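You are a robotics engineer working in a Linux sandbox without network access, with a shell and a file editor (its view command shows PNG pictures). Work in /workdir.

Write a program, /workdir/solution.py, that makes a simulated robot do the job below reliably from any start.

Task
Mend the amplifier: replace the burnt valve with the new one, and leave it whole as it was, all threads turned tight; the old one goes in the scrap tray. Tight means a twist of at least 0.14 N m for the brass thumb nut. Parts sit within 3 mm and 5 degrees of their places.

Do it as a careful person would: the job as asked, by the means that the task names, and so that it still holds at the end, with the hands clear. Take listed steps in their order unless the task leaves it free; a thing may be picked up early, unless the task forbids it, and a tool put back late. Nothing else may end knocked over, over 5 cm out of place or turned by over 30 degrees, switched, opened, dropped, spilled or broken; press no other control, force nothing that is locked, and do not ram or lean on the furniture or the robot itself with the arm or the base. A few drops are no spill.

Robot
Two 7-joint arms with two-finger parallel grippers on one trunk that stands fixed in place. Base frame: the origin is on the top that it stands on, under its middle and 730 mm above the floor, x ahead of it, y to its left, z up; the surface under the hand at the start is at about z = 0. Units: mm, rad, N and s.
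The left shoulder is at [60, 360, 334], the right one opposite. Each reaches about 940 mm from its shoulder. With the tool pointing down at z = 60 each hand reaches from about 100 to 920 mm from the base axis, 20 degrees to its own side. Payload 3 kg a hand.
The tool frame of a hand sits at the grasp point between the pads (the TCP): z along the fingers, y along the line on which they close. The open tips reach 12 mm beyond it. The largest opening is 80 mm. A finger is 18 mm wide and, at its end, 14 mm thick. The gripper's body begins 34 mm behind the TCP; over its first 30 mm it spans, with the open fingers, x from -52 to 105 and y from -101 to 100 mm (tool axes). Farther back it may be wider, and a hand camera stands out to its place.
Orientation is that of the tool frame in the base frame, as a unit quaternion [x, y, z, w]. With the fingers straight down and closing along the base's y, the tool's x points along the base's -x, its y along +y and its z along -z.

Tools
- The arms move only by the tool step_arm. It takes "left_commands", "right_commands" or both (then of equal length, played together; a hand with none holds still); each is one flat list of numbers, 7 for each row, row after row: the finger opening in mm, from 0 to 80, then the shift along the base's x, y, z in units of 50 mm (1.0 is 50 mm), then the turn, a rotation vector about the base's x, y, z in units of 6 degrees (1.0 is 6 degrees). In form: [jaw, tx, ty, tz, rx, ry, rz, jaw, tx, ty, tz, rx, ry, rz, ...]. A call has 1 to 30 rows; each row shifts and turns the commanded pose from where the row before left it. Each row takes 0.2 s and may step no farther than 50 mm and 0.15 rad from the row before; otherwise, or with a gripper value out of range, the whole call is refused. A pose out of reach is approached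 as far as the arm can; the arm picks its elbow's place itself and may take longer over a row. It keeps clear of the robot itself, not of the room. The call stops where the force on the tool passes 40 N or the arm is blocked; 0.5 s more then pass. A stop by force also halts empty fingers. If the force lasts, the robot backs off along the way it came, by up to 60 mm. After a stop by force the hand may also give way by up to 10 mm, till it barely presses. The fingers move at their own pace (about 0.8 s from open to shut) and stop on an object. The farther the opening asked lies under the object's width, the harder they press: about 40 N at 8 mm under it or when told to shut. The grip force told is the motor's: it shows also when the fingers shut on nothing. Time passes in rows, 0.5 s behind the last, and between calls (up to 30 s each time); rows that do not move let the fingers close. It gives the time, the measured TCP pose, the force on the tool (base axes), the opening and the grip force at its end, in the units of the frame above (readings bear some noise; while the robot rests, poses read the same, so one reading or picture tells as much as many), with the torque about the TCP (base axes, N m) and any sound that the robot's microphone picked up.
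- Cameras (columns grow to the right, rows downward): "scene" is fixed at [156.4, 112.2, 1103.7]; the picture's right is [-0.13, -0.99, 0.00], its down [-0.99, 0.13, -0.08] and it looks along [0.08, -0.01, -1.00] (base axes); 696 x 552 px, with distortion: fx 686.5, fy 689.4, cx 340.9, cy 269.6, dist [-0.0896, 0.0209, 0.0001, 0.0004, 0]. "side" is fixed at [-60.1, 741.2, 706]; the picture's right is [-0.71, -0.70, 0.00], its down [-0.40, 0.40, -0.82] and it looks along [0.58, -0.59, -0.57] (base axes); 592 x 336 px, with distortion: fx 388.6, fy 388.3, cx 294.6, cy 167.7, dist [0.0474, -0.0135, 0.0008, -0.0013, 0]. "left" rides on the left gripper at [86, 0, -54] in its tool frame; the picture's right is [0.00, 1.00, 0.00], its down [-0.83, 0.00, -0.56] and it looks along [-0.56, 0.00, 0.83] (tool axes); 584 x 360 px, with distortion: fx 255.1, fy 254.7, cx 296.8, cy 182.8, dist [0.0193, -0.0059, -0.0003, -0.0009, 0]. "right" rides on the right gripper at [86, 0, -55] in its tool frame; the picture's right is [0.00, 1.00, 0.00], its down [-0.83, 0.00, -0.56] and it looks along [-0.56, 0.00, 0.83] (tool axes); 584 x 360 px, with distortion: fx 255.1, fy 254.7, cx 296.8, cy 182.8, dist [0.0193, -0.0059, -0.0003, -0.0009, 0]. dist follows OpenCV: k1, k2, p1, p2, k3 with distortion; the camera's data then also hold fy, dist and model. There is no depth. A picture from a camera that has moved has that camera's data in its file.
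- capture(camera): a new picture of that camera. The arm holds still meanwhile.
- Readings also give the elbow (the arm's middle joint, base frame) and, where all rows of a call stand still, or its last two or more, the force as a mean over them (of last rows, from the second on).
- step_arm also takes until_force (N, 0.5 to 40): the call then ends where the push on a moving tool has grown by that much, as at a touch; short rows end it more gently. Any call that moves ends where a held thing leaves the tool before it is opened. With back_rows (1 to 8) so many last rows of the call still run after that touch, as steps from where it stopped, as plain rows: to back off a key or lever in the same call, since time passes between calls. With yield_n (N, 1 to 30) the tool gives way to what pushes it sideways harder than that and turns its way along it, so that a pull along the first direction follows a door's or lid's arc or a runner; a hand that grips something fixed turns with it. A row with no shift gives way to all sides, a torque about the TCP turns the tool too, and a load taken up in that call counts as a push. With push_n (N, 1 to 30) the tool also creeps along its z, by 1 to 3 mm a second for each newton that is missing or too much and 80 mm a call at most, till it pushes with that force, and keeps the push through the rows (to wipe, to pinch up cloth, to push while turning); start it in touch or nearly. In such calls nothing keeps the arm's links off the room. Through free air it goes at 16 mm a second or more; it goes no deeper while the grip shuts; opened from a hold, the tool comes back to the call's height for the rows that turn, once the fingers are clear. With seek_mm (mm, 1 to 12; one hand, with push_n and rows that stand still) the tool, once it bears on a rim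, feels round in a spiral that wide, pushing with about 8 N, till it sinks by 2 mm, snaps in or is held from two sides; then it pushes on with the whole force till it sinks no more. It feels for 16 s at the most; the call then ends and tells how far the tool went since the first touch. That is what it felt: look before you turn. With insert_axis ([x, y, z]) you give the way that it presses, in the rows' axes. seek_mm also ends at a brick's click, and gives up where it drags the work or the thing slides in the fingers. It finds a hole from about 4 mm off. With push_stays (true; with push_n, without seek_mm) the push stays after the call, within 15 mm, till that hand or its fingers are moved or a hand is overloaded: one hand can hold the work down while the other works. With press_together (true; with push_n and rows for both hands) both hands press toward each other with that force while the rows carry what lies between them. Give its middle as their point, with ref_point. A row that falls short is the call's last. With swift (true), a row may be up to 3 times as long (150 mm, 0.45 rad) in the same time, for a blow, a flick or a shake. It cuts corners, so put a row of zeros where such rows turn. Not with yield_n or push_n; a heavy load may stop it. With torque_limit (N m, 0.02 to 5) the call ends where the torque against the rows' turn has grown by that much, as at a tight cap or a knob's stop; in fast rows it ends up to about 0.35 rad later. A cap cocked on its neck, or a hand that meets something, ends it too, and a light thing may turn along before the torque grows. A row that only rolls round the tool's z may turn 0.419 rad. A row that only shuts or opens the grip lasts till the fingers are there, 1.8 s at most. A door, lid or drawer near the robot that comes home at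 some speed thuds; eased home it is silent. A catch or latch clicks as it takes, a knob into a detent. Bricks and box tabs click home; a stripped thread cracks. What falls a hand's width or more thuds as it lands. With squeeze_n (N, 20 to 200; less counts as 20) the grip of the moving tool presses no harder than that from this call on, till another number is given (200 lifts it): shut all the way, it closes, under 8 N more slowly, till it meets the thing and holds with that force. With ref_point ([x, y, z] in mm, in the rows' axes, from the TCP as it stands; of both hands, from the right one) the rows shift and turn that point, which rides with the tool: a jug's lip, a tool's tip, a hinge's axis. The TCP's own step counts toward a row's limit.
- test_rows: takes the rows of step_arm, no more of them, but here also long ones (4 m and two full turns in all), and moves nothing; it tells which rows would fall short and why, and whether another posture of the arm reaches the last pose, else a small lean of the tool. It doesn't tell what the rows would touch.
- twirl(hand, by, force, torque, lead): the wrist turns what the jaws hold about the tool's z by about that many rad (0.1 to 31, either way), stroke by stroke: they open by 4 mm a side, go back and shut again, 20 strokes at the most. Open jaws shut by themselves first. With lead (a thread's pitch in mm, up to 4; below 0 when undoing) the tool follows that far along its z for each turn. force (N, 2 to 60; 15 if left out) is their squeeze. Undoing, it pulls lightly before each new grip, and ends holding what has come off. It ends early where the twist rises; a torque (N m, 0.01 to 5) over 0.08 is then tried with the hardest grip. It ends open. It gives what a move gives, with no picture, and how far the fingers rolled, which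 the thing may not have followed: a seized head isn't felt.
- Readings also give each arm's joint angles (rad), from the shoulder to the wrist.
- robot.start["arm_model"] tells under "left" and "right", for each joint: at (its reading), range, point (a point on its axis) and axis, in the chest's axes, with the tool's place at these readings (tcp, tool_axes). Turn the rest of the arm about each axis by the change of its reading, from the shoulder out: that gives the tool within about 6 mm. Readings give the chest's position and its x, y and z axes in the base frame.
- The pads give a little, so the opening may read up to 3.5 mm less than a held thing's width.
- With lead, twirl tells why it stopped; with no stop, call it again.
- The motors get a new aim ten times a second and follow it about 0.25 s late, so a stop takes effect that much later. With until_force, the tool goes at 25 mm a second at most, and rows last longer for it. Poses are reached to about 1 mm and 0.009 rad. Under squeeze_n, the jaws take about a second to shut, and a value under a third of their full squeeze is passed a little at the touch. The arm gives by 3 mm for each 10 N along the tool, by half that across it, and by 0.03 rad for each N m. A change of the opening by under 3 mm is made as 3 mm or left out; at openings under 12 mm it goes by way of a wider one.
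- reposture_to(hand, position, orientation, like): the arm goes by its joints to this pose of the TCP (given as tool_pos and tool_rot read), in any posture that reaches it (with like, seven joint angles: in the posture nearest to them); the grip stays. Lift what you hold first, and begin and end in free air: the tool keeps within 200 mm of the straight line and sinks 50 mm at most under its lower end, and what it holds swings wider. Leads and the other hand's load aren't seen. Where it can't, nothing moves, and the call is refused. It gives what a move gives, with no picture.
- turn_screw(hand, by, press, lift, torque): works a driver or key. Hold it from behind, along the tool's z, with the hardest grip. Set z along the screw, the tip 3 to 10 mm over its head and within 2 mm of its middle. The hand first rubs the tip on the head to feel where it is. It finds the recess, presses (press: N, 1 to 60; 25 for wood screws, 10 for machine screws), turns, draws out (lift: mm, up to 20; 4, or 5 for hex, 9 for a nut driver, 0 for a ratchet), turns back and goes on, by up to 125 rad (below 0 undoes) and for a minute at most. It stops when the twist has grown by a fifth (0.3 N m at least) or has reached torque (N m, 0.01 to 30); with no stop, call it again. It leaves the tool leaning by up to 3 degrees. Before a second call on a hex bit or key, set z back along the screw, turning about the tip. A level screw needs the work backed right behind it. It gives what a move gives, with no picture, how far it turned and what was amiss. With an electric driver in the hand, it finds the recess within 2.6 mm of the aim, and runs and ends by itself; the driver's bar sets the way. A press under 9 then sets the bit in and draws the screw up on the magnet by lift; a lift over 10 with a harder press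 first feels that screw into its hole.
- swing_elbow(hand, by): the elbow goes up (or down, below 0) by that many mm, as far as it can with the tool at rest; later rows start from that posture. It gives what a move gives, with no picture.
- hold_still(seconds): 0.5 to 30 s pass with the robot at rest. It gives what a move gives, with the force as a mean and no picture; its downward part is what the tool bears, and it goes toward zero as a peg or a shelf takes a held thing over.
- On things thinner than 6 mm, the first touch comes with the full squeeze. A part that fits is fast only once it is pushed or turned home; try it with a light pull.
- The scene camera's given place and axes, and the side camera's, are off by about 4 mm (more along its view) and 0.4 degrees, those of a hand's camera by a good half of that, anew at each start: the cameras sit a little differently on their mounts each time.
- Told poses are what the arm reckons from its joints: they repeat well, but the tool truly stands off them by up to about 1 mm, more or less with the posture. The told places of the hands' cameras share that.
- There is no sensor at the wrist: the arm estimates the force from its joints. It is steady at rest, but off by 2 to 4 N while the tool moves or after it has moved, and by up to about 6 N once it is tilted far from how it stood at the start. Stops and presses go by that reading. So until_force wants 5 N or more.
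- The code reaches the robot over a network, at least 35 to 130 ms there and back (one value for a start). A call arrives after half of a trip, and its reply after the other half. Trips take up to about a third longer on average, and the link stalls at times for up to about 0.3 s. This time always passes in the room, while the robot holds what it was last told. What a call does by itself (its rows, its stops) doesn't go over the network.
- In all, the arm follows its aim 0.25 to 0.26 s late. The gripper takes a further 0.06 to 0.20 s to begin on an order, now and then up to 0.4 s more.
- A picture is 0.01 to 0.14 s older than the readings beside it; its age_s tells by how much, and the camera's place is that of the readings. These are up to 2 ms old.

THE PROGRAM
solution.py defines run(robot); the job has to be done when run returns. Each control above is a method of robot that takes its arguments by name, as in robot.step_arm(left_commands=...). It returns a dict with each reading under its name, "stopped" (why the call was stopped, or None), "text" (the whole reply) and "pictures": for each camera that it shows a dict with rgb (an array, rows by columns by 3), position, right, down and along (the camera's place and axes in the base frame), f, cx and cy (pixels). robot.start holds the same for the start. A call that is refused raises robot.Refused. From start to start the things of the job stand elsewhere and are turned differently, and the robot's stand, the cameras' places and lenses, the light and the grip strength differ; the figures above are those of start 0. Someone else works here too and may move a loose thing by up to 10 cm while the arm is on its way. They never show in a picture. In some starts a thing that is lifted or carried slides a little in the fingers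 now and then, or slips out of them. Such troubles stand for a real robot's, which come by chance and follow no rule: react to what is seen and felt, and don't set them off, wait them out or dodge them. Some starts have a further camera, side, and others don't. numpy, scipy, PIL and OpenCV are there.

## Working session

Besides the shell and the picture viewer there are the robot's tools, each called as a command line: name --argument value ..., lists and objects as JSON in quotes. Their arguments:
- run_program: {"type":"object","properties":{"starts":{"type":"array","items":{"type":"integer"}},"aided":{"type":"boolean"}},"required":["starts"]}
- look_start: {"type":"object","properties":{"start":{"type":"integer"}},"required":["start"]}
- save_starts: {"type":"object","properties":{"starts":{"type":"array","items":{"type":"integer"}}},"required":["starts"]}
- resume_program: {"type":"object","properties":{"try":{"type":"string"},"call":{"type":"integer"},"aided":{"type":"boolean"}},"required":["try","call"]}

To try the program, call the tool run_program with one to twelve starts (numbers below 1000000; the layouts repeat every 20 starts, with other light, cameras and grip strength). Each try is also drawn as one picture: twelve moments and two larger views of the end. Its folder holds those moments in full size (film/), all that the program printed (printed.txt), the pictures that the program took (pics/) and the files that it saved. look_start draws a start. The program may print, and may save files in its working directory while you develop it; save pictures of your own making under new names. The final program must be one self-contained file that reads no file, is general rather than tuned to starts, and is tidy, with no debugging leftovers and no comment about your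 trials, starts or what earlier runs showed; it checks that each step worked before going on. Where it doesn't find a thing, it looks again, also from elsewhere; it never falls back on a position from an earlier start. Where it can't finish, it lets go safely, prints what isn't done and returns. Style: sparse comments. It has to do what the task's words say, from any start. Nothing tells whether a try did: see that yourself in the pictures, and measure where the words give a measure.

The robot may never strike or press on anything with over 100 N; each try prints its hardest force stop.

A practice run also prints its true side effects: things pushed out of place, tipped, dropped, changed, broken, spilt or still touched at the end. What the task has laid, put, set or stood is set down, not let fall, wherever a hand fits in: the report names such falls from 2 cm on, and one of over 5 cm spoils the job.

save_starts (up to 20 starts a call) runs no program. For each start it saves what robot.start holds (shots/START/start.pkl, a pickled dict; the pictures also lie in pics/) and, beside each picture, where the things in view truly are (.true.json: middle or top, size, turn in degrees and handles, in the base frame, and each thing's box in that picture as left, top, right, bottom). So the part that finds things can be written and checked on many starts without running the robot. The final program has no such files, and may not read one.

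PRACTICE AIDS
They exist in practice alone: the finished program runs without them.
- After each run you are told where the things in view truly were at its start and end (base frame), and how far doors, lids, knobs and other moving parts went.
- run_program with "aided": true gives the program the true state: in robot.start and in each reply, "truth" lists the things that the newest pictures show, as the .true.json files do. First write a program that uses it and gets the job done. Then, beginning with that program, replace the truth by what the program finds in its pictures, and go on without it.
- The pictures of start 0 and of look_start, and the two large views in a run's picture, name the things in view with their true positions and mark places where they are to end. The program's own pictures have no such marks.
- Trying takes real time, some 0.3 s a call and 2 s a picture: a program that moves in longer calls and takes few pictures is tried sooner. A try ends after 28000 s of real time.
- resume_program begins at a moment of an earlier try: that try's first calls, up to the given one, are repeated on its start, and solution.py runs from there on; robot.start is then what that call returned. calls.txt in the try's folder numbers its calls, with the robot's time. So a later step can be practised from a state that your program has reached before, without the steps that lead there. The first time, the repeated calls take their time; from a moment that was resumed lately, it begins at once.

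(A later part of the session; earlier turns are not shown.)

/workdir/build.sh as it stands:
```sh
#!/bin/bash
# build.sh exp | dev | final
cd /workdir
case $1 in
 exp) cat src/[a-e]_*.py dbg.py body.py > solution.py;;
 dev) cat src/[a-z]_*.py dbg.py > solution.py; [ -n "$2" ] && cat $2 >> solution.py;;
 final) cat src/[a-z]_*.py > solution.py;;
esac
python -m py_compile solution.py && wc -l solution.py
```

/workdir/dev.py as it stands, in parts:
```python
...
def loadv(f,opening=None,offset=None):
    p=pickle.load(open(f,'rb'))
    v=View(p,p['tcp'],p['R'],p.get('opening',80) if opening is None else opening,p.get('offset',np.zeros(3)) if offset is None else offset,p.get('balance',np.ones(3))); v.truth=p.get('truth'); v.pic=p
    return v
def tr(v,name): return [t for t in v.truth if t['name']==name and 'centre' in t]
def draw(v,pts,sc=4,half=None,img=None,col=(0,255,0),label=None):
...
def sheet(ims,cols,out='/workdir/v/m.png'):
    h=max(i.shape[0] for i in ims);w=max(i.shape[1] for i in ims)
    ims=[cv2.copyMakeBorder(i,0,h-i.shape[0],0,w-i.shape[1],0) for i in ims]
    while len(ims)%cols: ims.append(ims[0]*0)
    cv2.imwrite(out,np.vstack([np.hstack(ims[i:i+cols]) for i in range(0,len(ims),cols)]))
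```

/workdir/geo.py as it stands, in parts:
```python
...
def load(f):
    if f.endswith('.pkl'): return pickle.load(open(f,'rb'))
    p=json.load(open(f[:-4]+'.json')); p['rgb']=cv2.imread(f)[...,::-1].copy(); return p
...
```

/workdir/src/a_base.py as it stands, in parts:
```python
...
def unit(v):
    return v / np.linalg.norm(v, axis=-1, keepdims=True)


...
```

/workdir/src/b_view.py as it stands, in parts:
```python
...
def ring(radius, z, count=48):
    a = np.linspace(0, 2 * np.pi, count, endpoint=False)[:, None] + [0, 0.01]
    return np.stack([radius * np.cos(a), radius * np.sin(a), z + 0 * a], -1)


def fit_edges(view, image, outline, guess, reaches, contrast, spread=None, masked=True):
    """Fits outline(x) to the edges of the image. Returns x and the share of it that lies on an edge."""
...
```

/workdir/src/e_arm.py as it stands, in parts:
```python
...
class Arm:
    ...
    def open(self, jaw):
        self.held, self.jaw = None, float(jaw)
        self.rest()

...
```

run_program --starts '[20,23,45,66]' --aided true

```text
start 20: the program crashed; ended at 3 s after 3 calls; force stops 0; side effects: none; picture: runs/027_start20/film.png
truly, at the start (base frame, mm): valve cage middle [352.0, 125.0, 117.0], turned -90.0 degrees; new valve middle [389.0, 397.0, 25.0], turned -123.0 degrees; output valve middle [352.0, 125.0, 93.0], turned -90.0 degrees; rectifier valve middle [352.0, 69.0, 90.0], turned -90.0 degrees; valve shield middle [352.0, 181.0, 98.0], turned -90.0 degrees; brass thumb nut middle [352.0, 249.0, 70.0], turned -90.0 degrees; brass thumb nut middle [352.0, 1.0, 70.0], turned -90.0 degrees; scrap tray top [439.0, -165.0, 14.0], turned -90.0 degrees; leaflet middle [604.0, 125.0, 143.0], turned -90.0 degrees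; scrap tray middle [439.0, -165.0, 24.0], turned -90.0 degrees; amplifier chassis middle [385.0, 125.0, 66.0], turned -90.0 degrees
truly, at the end (base frame, mm): valve cage middle [352.0, 125.0, 117.0], turned -90.0 degrees; new valve middle [389.0, 397.0, 25.0], turned -123.0 degrees; output valve middle [352.0, 125.0, 93.0], turned -90.0 degrees; rectifier valve middle [352.0, 69.0, 90.0], turned -90.0 degrees; valve shield middle [352.0, 181.0, 98.0], turned -90.0 degrees; brass thumb nut middle [352.0, 249.0, 70.0], turned -90.0 degrees; brass thumb nut middle [352.0, 1.0, 70.0], turned -90.0 degrees; scrap tray top [439.0, -165.0, 14.0], turned -90.0 degrees; amplifier chassis middle [385.0, 125.0, 66.0], turned -90.0 degrees; leaflet middle [604.0, 125.0, 143.0], turned -90.0 degrees; scrap tray middle [439.0, -165.0, 24.0], turned -90.0 degrees; blue job board middle [440.0, 125.0, 13.0], turned -90.0 degrees
Traceback (most recent call last):
  File "solution.py", line 343, in run
    A.offset=camera_offset(A.view())[0]; A.balance=white_balance(A.view()); log('cal',A.offset,A.balance)
                           ~~~~~~^^
  File "solution.py", line 218, in view
    picture = self.call("capture", camera=self.side)["pictures"][self.side]
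              ~~~~~~~~~^^^^^^^^^^^^^^^^^^^^^^^^^^^^^
  File "solution.py", line 329, in _logged_call
    log(_N[0], '%.1f' % reply['time_s'], 'PIC', fn)
                        ~~~~~^^^^^^^^^^
KeyError: 'time_s'

start 23: the program crashed; ended at 3 s after 3 calls; force stops 0; side effects: none; picture: runs/027_start23/film.png
truly, at the start (base frame, mm): valve cage middle [352.0, 25.0, 117.0], turned -90.0 degrees; new valve middle [391.0, 294.0, 25.0], turned 89.0 degrees; output valve middle [352.0, 25.0, 93.0], turned -90.0 degrees; rectifier valve middle [352.0, -31.0, 90.0], turned -90.0 degrees; valve shield middle [352.0, 81.0, 98.0], turned -90.0 degrees; brass thumb nut middle [352.0, 149.0, 70.0], turned -90.0 degrees; brass thumb nut middle [352.0, -99.0, 70.0], turned -90.0 degrees; scrap tray top [439.0, -265.0, 14.0], turned -90.0 degrees; scrap tray middle [439.0, -265.0, 24.0], turned -90.0 degrees; leaflet middle [604.0, 25.0, 143.0], turned -90.0 degrees; amplifier chassis middle [385.0, 25.0, 66.0], turned -90.0 degrees
truly, at the end (base frame, mm): valve cage middle [352.0, 25.0, 117.0], turned -90.0 degrees; new valve middle [391.0, 294.0, 25.0], turned 89.0 degrees; output valve middle [352.0, 25.0, 93.0], turned -90.0 degrees; rectifier valve middle [352.0, -31.0, 90.0], turned -90.0 degrees; valve shield middle [352.0, 81.0, 98.0], turned -90.0 degrees; brass thumb nut middle [352.0, 149.0, 70.0], turned -90.0 degrees; brass thumb nut middle [352.0, -99.0, 70.0], turned -90.0 degrees; scrap tray top [439.0, -265.0, 14.0], turned -90.0 degrees; scrap tray middle [439.0, -265.0, 24.0], turned -90.0 degrees; leaflet middle [604.0, 25.0, 143.0], turned -90.0 degrees; amplifier chassis middle [385.0, 25.0, 66.0], turned -90.0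 degrees
Traceback (most recent call last):
  File "solution.py", line 343, in run
    A.offset=camera_offset(A.view())[0]; A.balance=white_balance(A.view()); log('cal',A.offset,A.balance)
                           ~~~~~~^^
  File "solution.py", line 218, in view
    picture = self.call("capture", camera=self.side)["pictures"][self.side]
              ~~~~~~~~~^^^^^^^^^^^^^^^^^^^^^^^^^^^^^
  File "solution.py", line 329, in _logged_call
    log(_N[0], '%.1f' % reply['time_s'], 'PIC', fn)
                        ~~~~~^^^^^^^^^^
KeyError: 'time_s'

start 45: the program crashed; ended at 2 s after 3 calls; force stops 0; side effects: none; picture: runs/027_start45/film.png
truly, at the start (base frame, mm): valve cage middle [352.0, 75.0, 117.0], turned -90.0 degrees; new valve middle [255.0, 154.0, 25.0], turned 155.0 degrees; output valve middle [352.0, 75.0, 93.0], turned -90.0 degrees; rectifier valve middle [352.0, 19.0, 90.0], turned -90.0 degrees; valve shield middle [352.0, 131.0, 98.0], turned -90.0 degrees; brass thumb nut middle [352.0, 199.0, 70.0], turned -90.0 degrees; brass thumb nut middle [352.0, -49.0, 70.0], turned -90.0 degrees; scrap tray top [439.0, -215.0, 14.0], turned -90.0 degrees; leaflet middle [604.0, 75.0, 143.0], turned -90.0 degrees; scrap tray middle [439.0, -215.0, 24.0], turned -90.0 degrees; amplifier chassis middle [385.0, 75.0, 66.0], turned -90.0 degrees; blue job board middle [440.0, 75.0, 13.0], turned -90.0 degrees
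truly, at the end (base frame, mm): valve cage middle [352.0, 75.0, 117.0], turned -90.0 degrees; new valve middle [255.0, 154.0, 25.0], turned 155.0 degrees; output valve middle [352.0, 75.0, 93.0], turned -90.0 degrees; rectifier valve middle [352.0, 19.0, 90.0], turned -90.0 degrees; valve shield middle [352.0, 131.0, 98.0], turned -90.0 degrees; brass thumb nut middle [352.0, 199.0, 70.0], turned -90.0 degrees; brass thumb nut middle [352.0, -49.0, 70.0], turned -90.0 degrees; scrap tray top [439.0, -215.0, 14.0], turned -90.0 degrees; scrap tray middle [439.0, -215.0, 24.0], turned -90.0 degrees; amplifier chassis middle [385.0, 75.0, 66.0], turned -90.0 degrees; leaflet middle [604.0, 75.0, 143.0], turned -90.0 degrees
Traceback (most recent call last):
  File "solution.py", line 343, in run
    A.offset=camera_offset(A.view())[0]; A.balance=white_balance(A.view()); log('cal',A.offset,A.balance)
                           ~~~~~~^^
  File "solution.py", line 218, in view
    picture = self.call("capture", camera=self.side)["pictures"][self.side]
              ~~~~~~~~~^^^^^^^^^^^^^^^^^^^^^^^^^^^^^
  File "solution.py", line 329, in _logged_call
    log(_N[0], '%.1f' % reply['time_s'], 'PIC', fn)
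                        ~~~~~^^^^^^^^^^
KeyError: 'time_s'

start 66: the program crashed; ended at 3 s after 3 calls; force stops 0; side effects: none; picture: runs/027_start66/film.png
truly, at the start (base frame, mm): valve cage middle [352.0, 25.0, 117.0], turned -90.0 degrees; new valve middle [262.0, 155.0, 25.0], turned 53.0 degrees; output valve middle [352.0, 25.0, 93.0], turned -90.0 degrees; rectifier valve middle [353.0, -31.0, 90.0], turned -90.0 degrees; valve shield middle [352.0, 81.0, 98.0], turned -90.0 degrees; brass thumb nut middle [352.0, 149.0, 70.0], turned -90.0 degrees; brass thumb nut middle [353.0, -99.0, 70.0], turned -90.0 degrees; scrap tray top [440.0, -265.0, 14.0], turned -90.0 degrees; leaflet middle [604.0, 25.0, 143.0], turned -90.0 degrees; scrap tray middle [440.0, -265.0, 24.0], turned -90.0 degrees; amplifier chassis middle [385.0, 25.0, 66.0], turned -90.0 degrees; blue job board middle [440.0, 25.0, 13.0], turned -90.0 degrees
truly, at the end (base frame, mm): valve cage middle [352.0, 25.0, 117.0], turned -90.0 degrees; new valve middle [262.0, 155.0, 25.0], turned 53.0 degrees; output valve middle [352.0, 25.0, 93.0], turned -90.0 degrees; rectifier valve middle [353.0, -31.0, 90.0], turned -90.0 degrees; valve shield middle [352.0, 81.0, 98.0], turned -90.0 degrees; brass thumb nut middle [352.0, 149.0, 70.0], turned -90.0 degrees; brass thumb nut middle [353.0, -99.0, 70.0], turned -90.0 degrees; scrap tray top [440.0, -265.0, 14.0], turned -90.0 degrees; leaflet middle [604.0, 25.0, 143.0], turned -90.0 degrees; scrap tray middle [440.0, -265.0, 24.0], turned -90.0 degrees; amplifier chassis middle [385.0, 25.0, 66.0], turned -90.0 degrees; blue job board middle [440.0, 25.0, 13.0], turned -90.0 degrees
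Traceback (most recent call last):
  File "solution.py", line 343, in run
    A.offset=camera_offset(A.view())[0]; A.balance=white_balance(A.view()); log('cal',A.offset,A.balance)
                           ~~~~~~^^
  File "solution.py", line 218, in view
    picture = self.call("capture", camera=self.side)["pictures"][self.side]
              ~~~~~~~~~^^^^^^^^^^^^^^^^^^^^^^^^^^^^^
  File "solution.py", line 329, in _logged_call
    log(_N[0], '%.1f' % reply['time_s'], 'PIC', fn)
                        ~~~~~^^^^^^^^^^
KeyError: 'time_s'
```

```bash
cd /workdir; for d in runs/027_*; do echo $d; grep -E '^(TW|cal)' $d/log.txt; done; grep settle runs/027_start20/log.txt | cut -c1-70
```

```text
runs/027_start20
runs/027_start23
runs/027_start45
runs/027_start66
```

```bash
cd /workdir; sed -i "s/log(_N\[0\], '%.1f' % reply\['time_s'\], 'PIC', fn)/log(_N[0], 'PIC', fn)/" dbg.py; ./build.sh exp
```

```text
361 solution.py
```

run_program --starts '[20,23,45]' --aided true

```text
start 20: the program ran to its end; ended at 208 s after 173 calls; force stops 0; side effects: none; picture: runs/028_start20/film.png
truly, at the start (base frame, mm): valve cage middle [352.0, 125.0, 117.0], turned -90.0 degrees; new valve middle [389.0, 397.0, 25.0], turned -123.0 degrees; output valve middle [352.0, 125.0, 93.0], turned -90.0 degrees; rectifier valve middle [352.0, 69.0, 90.0], turned -90.0 degrees; valve shield middle [352.0, 181.0, 98.0], turned -90.0 degrees; brass thumb nut middle [352.0, 249.0, 70.0], turned -90.0 degrees; brass thumb nut middle [352.0, 1.0, 70.0], turned -90.0 degrees; scrap tray top [439.0, -165.0, 14.0], turned -90.0 degrees; leaflet middle [604.0, 125.0, 143.0], turned -90.0 degrees; scrap tray middle [439.0, -165.0, 24.0], turned -90.0 degrees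; amplifier chassis middle [385.0, 125.0, 66.0], turned -90.0 degrees
truly, at the end (base frame, mm): valve cage middle [352.0, 125.0, 117.0], turned -90.0 degrees; new valve middle [389.0, 397.0, 25.0], turned -123.0 degrees; output valve middle [352.0, 125.0, 93.0], turned -90.0 degrees; rectifier valve middle [352.0, 69.0, 90.0], turned -90.0 degrees; valve shield middle [352.0, 181.0, 98.0], turned -90.0 degrees; brass thumb nut middle [352.0, 249.0, 70.0], turned -102.0 degrees; brass thumb nut middle [352.0, 1.0, 70.0], turned -110.0 degrees; scrap tray top [439.0, -165.0, 14.0], turned -90.0 degrees; amplifier chassis middle [385.0, 125.0, 66.0], turned -90.0 degrees; blue job board middle [440.0, 125.0, 13.0], turned -90.0 degrees; scrap tray middle [439.0, -165.0, 24.0], turned -90.0 degrees; leaflet middle [604.0, 125.0, 143.0], turned -90.0 degrees

start 23: the program ran to its end; ended at 210 s after 176 calls; force stops 0; side effects: none; picture: runs/028_start23/film.png
truly, at the start (base frame, mm): valve cage middle [352.0, 25.0, 117.0], turned -90.0 degrees; new valve middle [391.0, 294.0, 25.0], turned 89.0 degrees; output valve middle [352.0, 25.0, 93.0], turned -90.0 degrees; rectifier valve middle [352.0, -31.0, 90.0], turned -90.0 degrees; valve shield middle [352.0, 81.0, 98.0], turned -90.0 degrees; brass thumb nut middle [352.0, 149.0, 70.0], turned -90.0 degrees; brass thumb nut middle [352.0, -99.0, 70.0], turned -90.0 degrees; scrap tray top [439.0, -265.0, 14.0], turned -90.0 degrees; scrap tray middle [439.0, -265.0, 24.0], turned -90.0 degrees; leaflet middle [604.0, 25.0, 143.0], turned -90.0 degrees; amplifier chassis middle [385.0, 25.0, 66.0], turned -90.0 degrees
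truly, at the end (base frame, mm): valve cage middle [352.0, 25.0, 117.0], turned -90.0 degrees; new valve middle [391.0, 294.0, 25.0], turned 89.0 degrees; output valve middle [352.0, 25.0, 93.0], turned -90.0 degrees; rectifier valve middle [352.0, -31.0, 90.0], turned -90.0 degrees; valve shield middle [352.0, 81.0, 98.0], turned -90.0 degrees; brass thumb nut middle [352.0, 149.0, 70.0], turned -102.0 degrees; brass thumb nut middle [352.0, -99.0, 70.0], turned -111.0 degrees; scrap tray top [439.0, -265.0, 14.0], turned -90.0 degrees; amplifier chassis middle [385.0, 25.0, 66.0], turned -90.0 degrees; blue job board middle [440.0, 25.0, 13.0], turned -90.0 degrees; scrap tray middle [439.0, -265.0, 24.0], turned -90.0 degrees; leaflet middle [604.0, 25.0, 143.0], turned -90.0 degrees

start 45: the program ran to its end; ended at 210 s after 173 calls; force stops 0; side effects: none; picture: runs/028_start45/film.png
truly, at the start (base frame, mm): valve cage middle [352.0, 75.0, 117.0], turned -90.0 degrees; new valve middle [255.0, 154.0, 25.0], turned 155.0 degrees; output valve middle [352.0, 75.0, 93.0], turned -90.0 degrees; rectifier valve middle [352.0, 19.0, 90.0], turned -90.0 degrees; valve shield middle [352.0, 131.0, 98.0], turned -90.0 degrees; brass thumb nut middle [352.0, 199.0, 70.0], turned -90.0 degrees; brass thumb nut middle [352.0, -49.0, 70.0], turned -90.0 degrees; scrap tray top [439.0, -215.0, 14.0], turned -90.0 degrees; leaflet middle [604.0, 75.0, 143.0], turned -90.0 degrees; scrap tray middle [439.0, -215.0, 24.0], turned -90.0 degrees; amplifier chassis middle [385.0, 75.0, 66.0], turned -90.0 degrees; blue job board middle [440.0, 75.0, 13.0], turned -90.0 degrees
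truly, at the end (base frame, mm): valve cage middle [352.0, 75.0, 117.0], turned -90.0 degrees; new valve middle [255.0, 154.0, 25.0], turned 155.0 degrees; output valve middle [352.0, 75.0, 93.0], turned -90.0 degrees; rectifier valve middle [352.0, 19.0, 90.0], turned -90.0 degrees; valve shield middle [352.0, 131.0, 98.0], turned -90.0 degrees; brass thumb nut middle [352.0, 199.0, 70.0], turned -102.0 degrees; brass thumb nut middle [352.0, -49.0, 70.0], turned -111.0 degrees; scrap tray top [439.0, -215.0, 14.0], turned -90.0 degrees; amplifier chassis middle [385.0, 75.0, 66.0], turned -90.0 degrees; blue job board middle [440.0, 75.0, 13.0], turned -90.0 degrees; scrap tray middle [439.0, -215.0, 24.0], turned -90.0 degrees; leaflet middle [604.0, 75.0, 143.0], turned -90.0 degrees
```

```bash
cd /workdir; for d in runs/028_*; do echo $d; grep -E '^(TW|cal)' $d/log.txt; done; grep settle runs/028_start20/log.txt | cut -c1-70
```

```text
runs/028_start20
cal [ 2.12  1.87 -3.98] [1.07 1.   0.94]
cal [-2.77  1.71  0.09] [1.06 0.99 0.95]
TW 1 0 False before -0.22 end -0.12 still -0.10 open -0.11 0.0 False [-90.0]
TW 1 1 True before -0.28 end 0.06 still -0.12 open -0.19 41.6 False [-119.0]
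TW 1 2 True before -0.28 end 0.01 still -0.05 open -0.26 42.0 False [-126.0]
TW 1 3 True before -0.17 end -0.18 still -0.46 open -0.32 42.3 False [-132.0]
TW 1 4 True before -0.13 end -0.26 still -0.22 open -0.30 41.7 True [-132.0]
TW 1 5 False before -0.27 end -0.23 still -0.23 open -0.22 0.1 False [-132.0]
TW 1 6 True before -0.19 end -0.11 still -0.12 open -0.17 42.1 False [-102.0]
TW -1 0 False before 0.16 end 0.25 still 0.25 open 0.25 0.1 False [-90.0]
TW -1 1 True before 0.11 end 0.29 still 0.15 open 0.14 41.8 False [-110.0]
TW -1 2 True before 0.21 end 0.39 still 0.30 open 0.07 42.1 False [-130.0]
TW -1 3 True before 0.03 end 0.62 still 0.28 open 0.15 42.1 False [-132.0]
TW -1 4 True before 0.10 end 0.41 still 0.15 open 0.05 42.3 False [-133.0]
TW -1 5 False before 0.22 end 0.25 still 0.25 open 0.25 0.0 False [-133.0]
TW -1 6 True before 0.17 end 0.25 still 0.21 open 0.19 41.6 False [-110.0]
runs/028_start23
cal [ 1.05 -1.03 -0.63] [1.01 1.   0.99]
cal [ 0.06  0.59 -0.48] [1.01 1.   0.99]
TW 1 0 False before -0.05 end 0.30 still 0.21 open 0.19 0.1 False [-90.0]
TW 1 1 True before 0.05 end 0.32 still 0.08 open 0.13 37.7 False [-116.0]
TW 1 2 True before 0.12 end 0.23 still 0.04 open -0.04 38.1 False [-127.0]
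TW 1 3 True before -0.05 end 0.34 still 0.08 open 0.16 38.3 False [-131.0]
TW 1 4 True before 0.21 end 0.08 still -0.02 open 0.17 38.2 True [-131.0]
TW 1 5 False before 0.01 end 0.06 still 0.08 open 0.08 0.1 False [-131.0]
TW 1 6 True before 0.05 end 0.23 still 0.19 open 0.16 38.4 False [-102.0]
TW -1 0 False before 0.19 end 0.02 still 0.02 open 0.00 0.1 False [-90.0]
TW -1 1 True before 0.05 end 0.30 still 0.00 open 0.10 38.2 False [-111.0]
TW -1 2 True before 0.14 end 0.50 still 0.32 open 0.33 38.0 False [-131.0]
TW -1 3 True before 0.14 end 0.36 still 0.09 open 0.12 37.9 False [-133.0]
TW -1 4 True before 0.16 end 0.31 still 0.26 open 0.13 37.8 False [-133.0]
TW -1 5 False before -0.05 end 0.16 still 0.16 open 0.17 0.1 False [-133.0]
TW -1 6 True before 0.10 end 0.37 still 0.23 open 0.13 38.1 False [-111.0]
runs/028_start45
cal [ 0.61 -0.82 -2.4 ] [1.03 1.   0.97]
cal [-3.35  1.18  2.88] [1.04 1.01 0.95]
TW 1 0 False before 0.29 end 0.37 still 0.38 open 0.35 0.2 False [-90.0]
TW 1 1 True before 0.32 end 0.52 still 0.34 open 0.27 37.1 False [-117.0]
TW 1 2 True before 0.20 end 0.45 still 0.11 open -0.02 37.0 False [-127.0]
TW 1 3 True before 0.25 end 0.24 still 0.23 open 0.15 36.3 False [-133.0]
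TW 1 4 True before 0.23 end 0.10 still 0.36 open 0.03 36.8 True [-133.0]
TW 1 5 False before 0.22 end 0.19 still 0.19 open 0.18 0.1 False [-133.0]
TW 1 6 True before 0.17 end 0.27 still 0.07 open 0.10 36.5 False [-102.0]
TW -1 0 False before 0.04 end -0.14 still -0.16 open -0.16 0.0 False [-90.0]
TW -1 1 True before 0.00 end 0.28 still 0.10 open 0.06 36.8 False [-111.0]
TW -1 2 True before -0.19 end -0.05 still -0.17 open -0.22 37.5 False [-131.0]
TW -1 3 True before -0.23 end 0.15 still -0.01 open -0.12 37.0 False [-132.0]
TW -1 4 True before -0.04 end -0.16 still -0.20 open -0.10 37.1 True [-133.0]
TW -1 5 False before -0.09 end -0.13 still -0.15 open -0.16 0.1 False [-133.0]
TW -1 6 True before 0.01 end 0.15 still 0.06 open -0.06 36.9 False [-111.0]
15 18.5 r settle   at [353.  249.7 121.8] F [-0.3  0.9  1.9] T [-0.13 
16 19.3 r settle   at [352.7 248.6 119.6] F [-1.1  0.3  2.8] T [ 0.04 
17 20.0 r settle   at [351.8 248.8 120.8] F [-0.8  0.   1.3] T [ 0.04 
18 20.8 r settle   at [352.  249.3 120.5] F [-1.7  0.3  0.9] T [-0.04 
20 21.7 r settle   at [352.1 249.8  95.3] F [-0.4  0.7 -1.3] T [-0.26 
21 22.5 r settle   at [352.  248.9  95.7] F [-1.8  1.5  0.9] T [-0.36 
23 23.3 r settle   at [352.2 249.1  82. ] F [0.7 0.1 1.6] T [-0.05  0.
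95 119.9 l settle   at [352.1   1.9 121.2] F [-0.2 -2.5 -0.7] T [0.23 
96 120.7 l settle   at [351.6   1.2 121.3] F [-0.3 -2.5 -0.9] T [0.25 
97 121.4 l settle   at [352.6   0.9 120.1] F [ 0.7 -2.4 -1.2] T [0.21 
98 122.2 l settle   at [352.5   0.9 119.9] F [ 0.8 -2.3 -0.8] T [0.23 
100 123.2 l settle   at [352.6   0.5  95.2] F [-1.2 -0.1 -0.6] T [ 0.1
101 123.9 l settle   at [351.9   1.2  95.2] F [-0.6  0.2 -0.9] T [ 0.0
102 124.6 l settle   at [352.1   0.9  96.1] F [-1.   0.1 -1. ] T [ 0.0
103 125.4 l settle   at [353.    0.7  94.9] F [-0.7  1.6 -0.9] T [-0.1
105 126.2 l settle   at [353.2   1.1  80.3] F [ 0.1  0.7 -1.5] T [0.  
106 126.9 l settle   at [352.    1.5  79.8] F [ 0.2  0.  -2.1] T [0.13
107 127.7 l settle   at [351.9   0.4  80.9] F [-1.  -0.1 -2.1] T [ 0.1
108 128.5 l settle   at [352.3   1.5  80.8] F [-1.1 -0.6 -2.5] T [ 0.2
```

```bash
cd /workdir; grep -l heard runs/028*/log.txt; cat > t.py <<'EOF'
from dev import *
ims=[]
for d in sorted(glob.glob('runs/028_*')):
    fs=sorted(glob.glob(d+'/p*.pkl'))[5:]
    for s,ff in ((1,fs[:11]),(-1,fs[11:])):
        for f in ff[:4]+ff[5:7]:
            v=loadv(f); y0=tr(v,'valve cage')[0]['centre'][1]
            c=np.array([352.3,y0+s*124,0]); dist=np.linalg.norm(v.eye-c-77*Z)
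            sc=dist/30
            im=draw(v,(ring(10.5,77,4)[:,0]+c),sc,int(110/sc)+1,label=f[-16:-11]+str([t['yaw'] for t in tr(v,'brass thumb nut') if (t['centre'][1]-y0)*s>0]))
            ims.append(im[:220,:220])
sheet(ims,6)
EOF
python t.py
```

```text
(no output)
```

View /workdir/v/m.png

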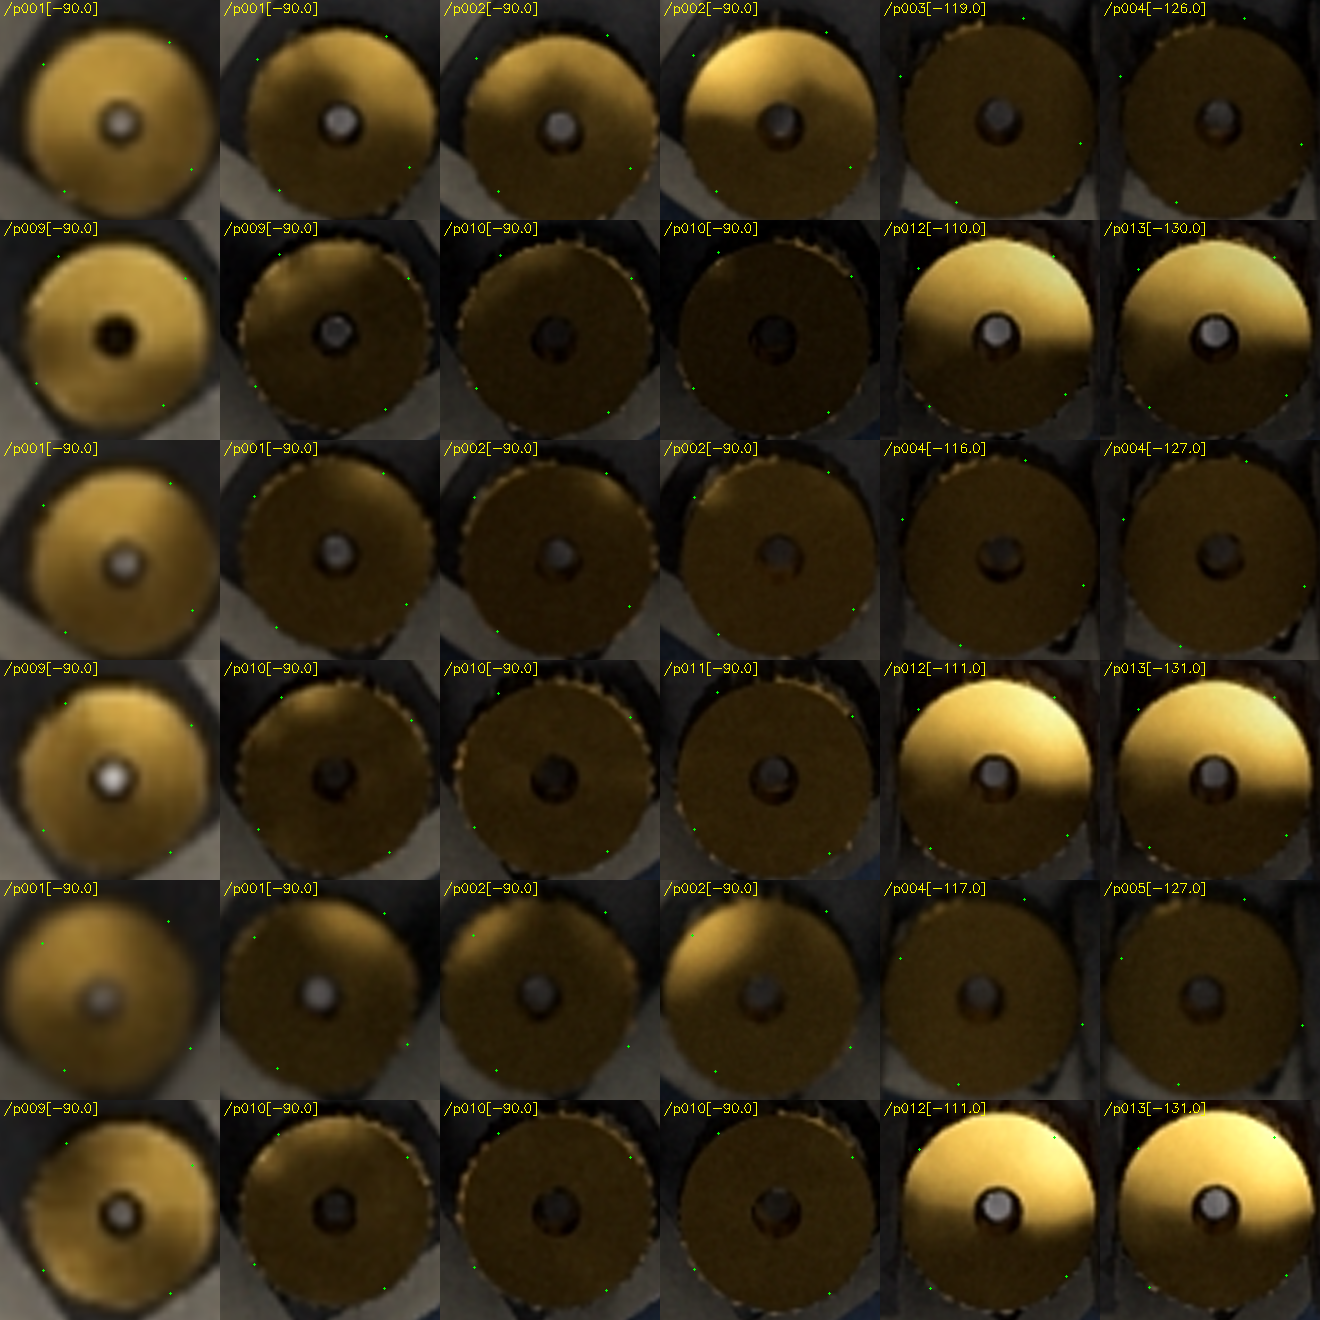

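```bash
cd /workdir; cat >> src/b_view.py <<'EOF'
def silhouette(eye, a, b, radius, count=14):
    """The outline of the cylinder from a to b as seen from eye, with the cylinder on its left."""
    axis = unit(b - a)
    off = eye - a - axis * ((eye - a) @ axis)
    near, limb = unit(off), np.arccos(min(radius / np.linalg.norm(off), 1))
    across = np.cross(axis, near)

    def rim(angle):
        return radius * (np.cos(angle)[..., None] * near + np.sin(angle)[..., None] * across)

    share = (np.arange(count)[:, None] + 0.5) / count + [0, 0.01]
    parts = [a + (b - a) * share[..., None] + rim(np.array(side * limb)) for side in (1, -1)]
    for end, facing in ((a, (eye - a) @ axis < 0), (b, (eye - b) @ axis > 0)):
        parts.append(end + rim(limb + 2 * (np.pi - limb) * share if facing else limb * (2 * share - 1)))
    edges = np.concatenate(parts)
    p = edges[:, 0]
    wrong = (np.cross(edges[:, 1] - p, (a + b) / 2 - p) * (eye - p)).sum(1) < 0
    edges[wrong, 1] = 2 * p[wrong] - edges[wrong, 1]
    return edges


EOF
cat > t.py <<'EOF'
from dev import *
ims=[]
for d in sorted(glob.glob('runs/028_*')):
    fs=sorted(glob.glob(d+'/p*.pkl'))[5:]
    for s,ff in ((1,fs[:11]),(-1,fs[11:])):
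        out=[]
        for f in ff[:4]+ff[5:6]:
            v=loadv(f); y0=tr(v,'valve cage')[0]['centre'][1]
            c=np.array([352.3,y0+s*124,0])
            x,q=fit_edges(v,v.warm,lambda x:ring(x[2],77)+c+[x[0],x[1],0],[0,0,10.5],(8,4,2),.05)
            out.append('%5.2f %5.2f r%.2f q%.2f|'%(*x,q))
            if f in ff[1:2]: ims.append(draw(v,(ring(x[2],77)+c+[x[0],x[1],0])[:,0],4,40,img=np.dstack([128+v.warm*200]*3)))
        print(d[-2:],s,' '.join(out))
sheet(ims,3)
EOF
python t.py; python - <<'EOF'
import json
for s in (0,3,5):
    t=json.load(open(f'/workdir/shots/{s}/pics/000_scene.true.json'))
    t=t if isinstance(t,list) else t.get('things',t)
    print([ (x['name'],x.get('centre'),x.get('size')) for x in t if 'nut' in x['name'] or 'cage' in x['name']])
EOF
```

```text
20 1 -0.22  0.06 r11.83 q0.98| -1.11 -0.21 r11.06 q0.92| -1.28  0.60 r10.88 q0.88| -1.18  0.16 r10.88 q0.98| -1.01  0.20 r10.71 q0.86|
20 -1  0.57 -0.17 r11.60 q1.00|  0.51  0.24 r10.91 q0.90|  0.47 -0.07 r10.96 q0.83| -0.06 -0.25 r10.67 q0.83|  0.60 -0.33 r10.90 q1.00|
23 1 -0.41 -0.15 r11.65 q0.96| -0.35 -0.71 r10.99 q0.90| -0.37 -0.23 r10.95 q0.77| -0.31 -0.45 r10.85 q0.89| -0.53 -0.40 r10.90 q1.00|
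23 -1  0.09  0.99 r11.57 q1.00|  0.15  0.43 r11.10 q1.00|  0.55 -0.19 r11.01 q0.81|  0.01 -0.16 r10.76 q0.75|  0.21  0.06 r11.03 q0.90|
45 1  1.94  0.76 r11.71 q0.94|  1.10  0.55 r11.00 q0.77|  1.41  0.72 r10.89 q0.81|  0.90  0.66 r10.80 q0.93|  1.17  0.56 r10.82 q0.91|
45 -1  1.04  0.30 r11.70 q0.98|  0.49  0.49 r10.96 q0.85|  1.13  0.30 r11.02 q0.81|  0.84  0.29 r10.89 q0.93|  1.01  0.19 r11.00 q1.00|
[('valve cage', [352.0, 125.0, 117.0], [275.0, 56.0, 114.0]), ('brass thumb nut', [352.0, 249.0, 70.0], [21.0, 21.0, 14.0]), ('brass thumb nut', [352.0, 1.0, 70.0], [21.0, 21.0, 14.0])]
[('valve cage', [352.0, 25.0, 117.0], [275.0, 56.0, 114.0]), ('brass thumb nut', [352.0, 149.0, 70.0], [21.0, 21.0, 14.0]), ('brass thumb nut', [353.0, -99.0, 70.0], [21.0, 21.0, 14.0])]
[('valve cage', [352.0, 75.0, 117.0], [275.0, 56.0, 114.0]), ('brass thumb nut', [352.0, 199.0, 70.0], [21.0, 21.0, 14.0]), ('brass thumb nut', [353.0, -49.0, 70.0], [21.0, 21.0, 14.0])]
```

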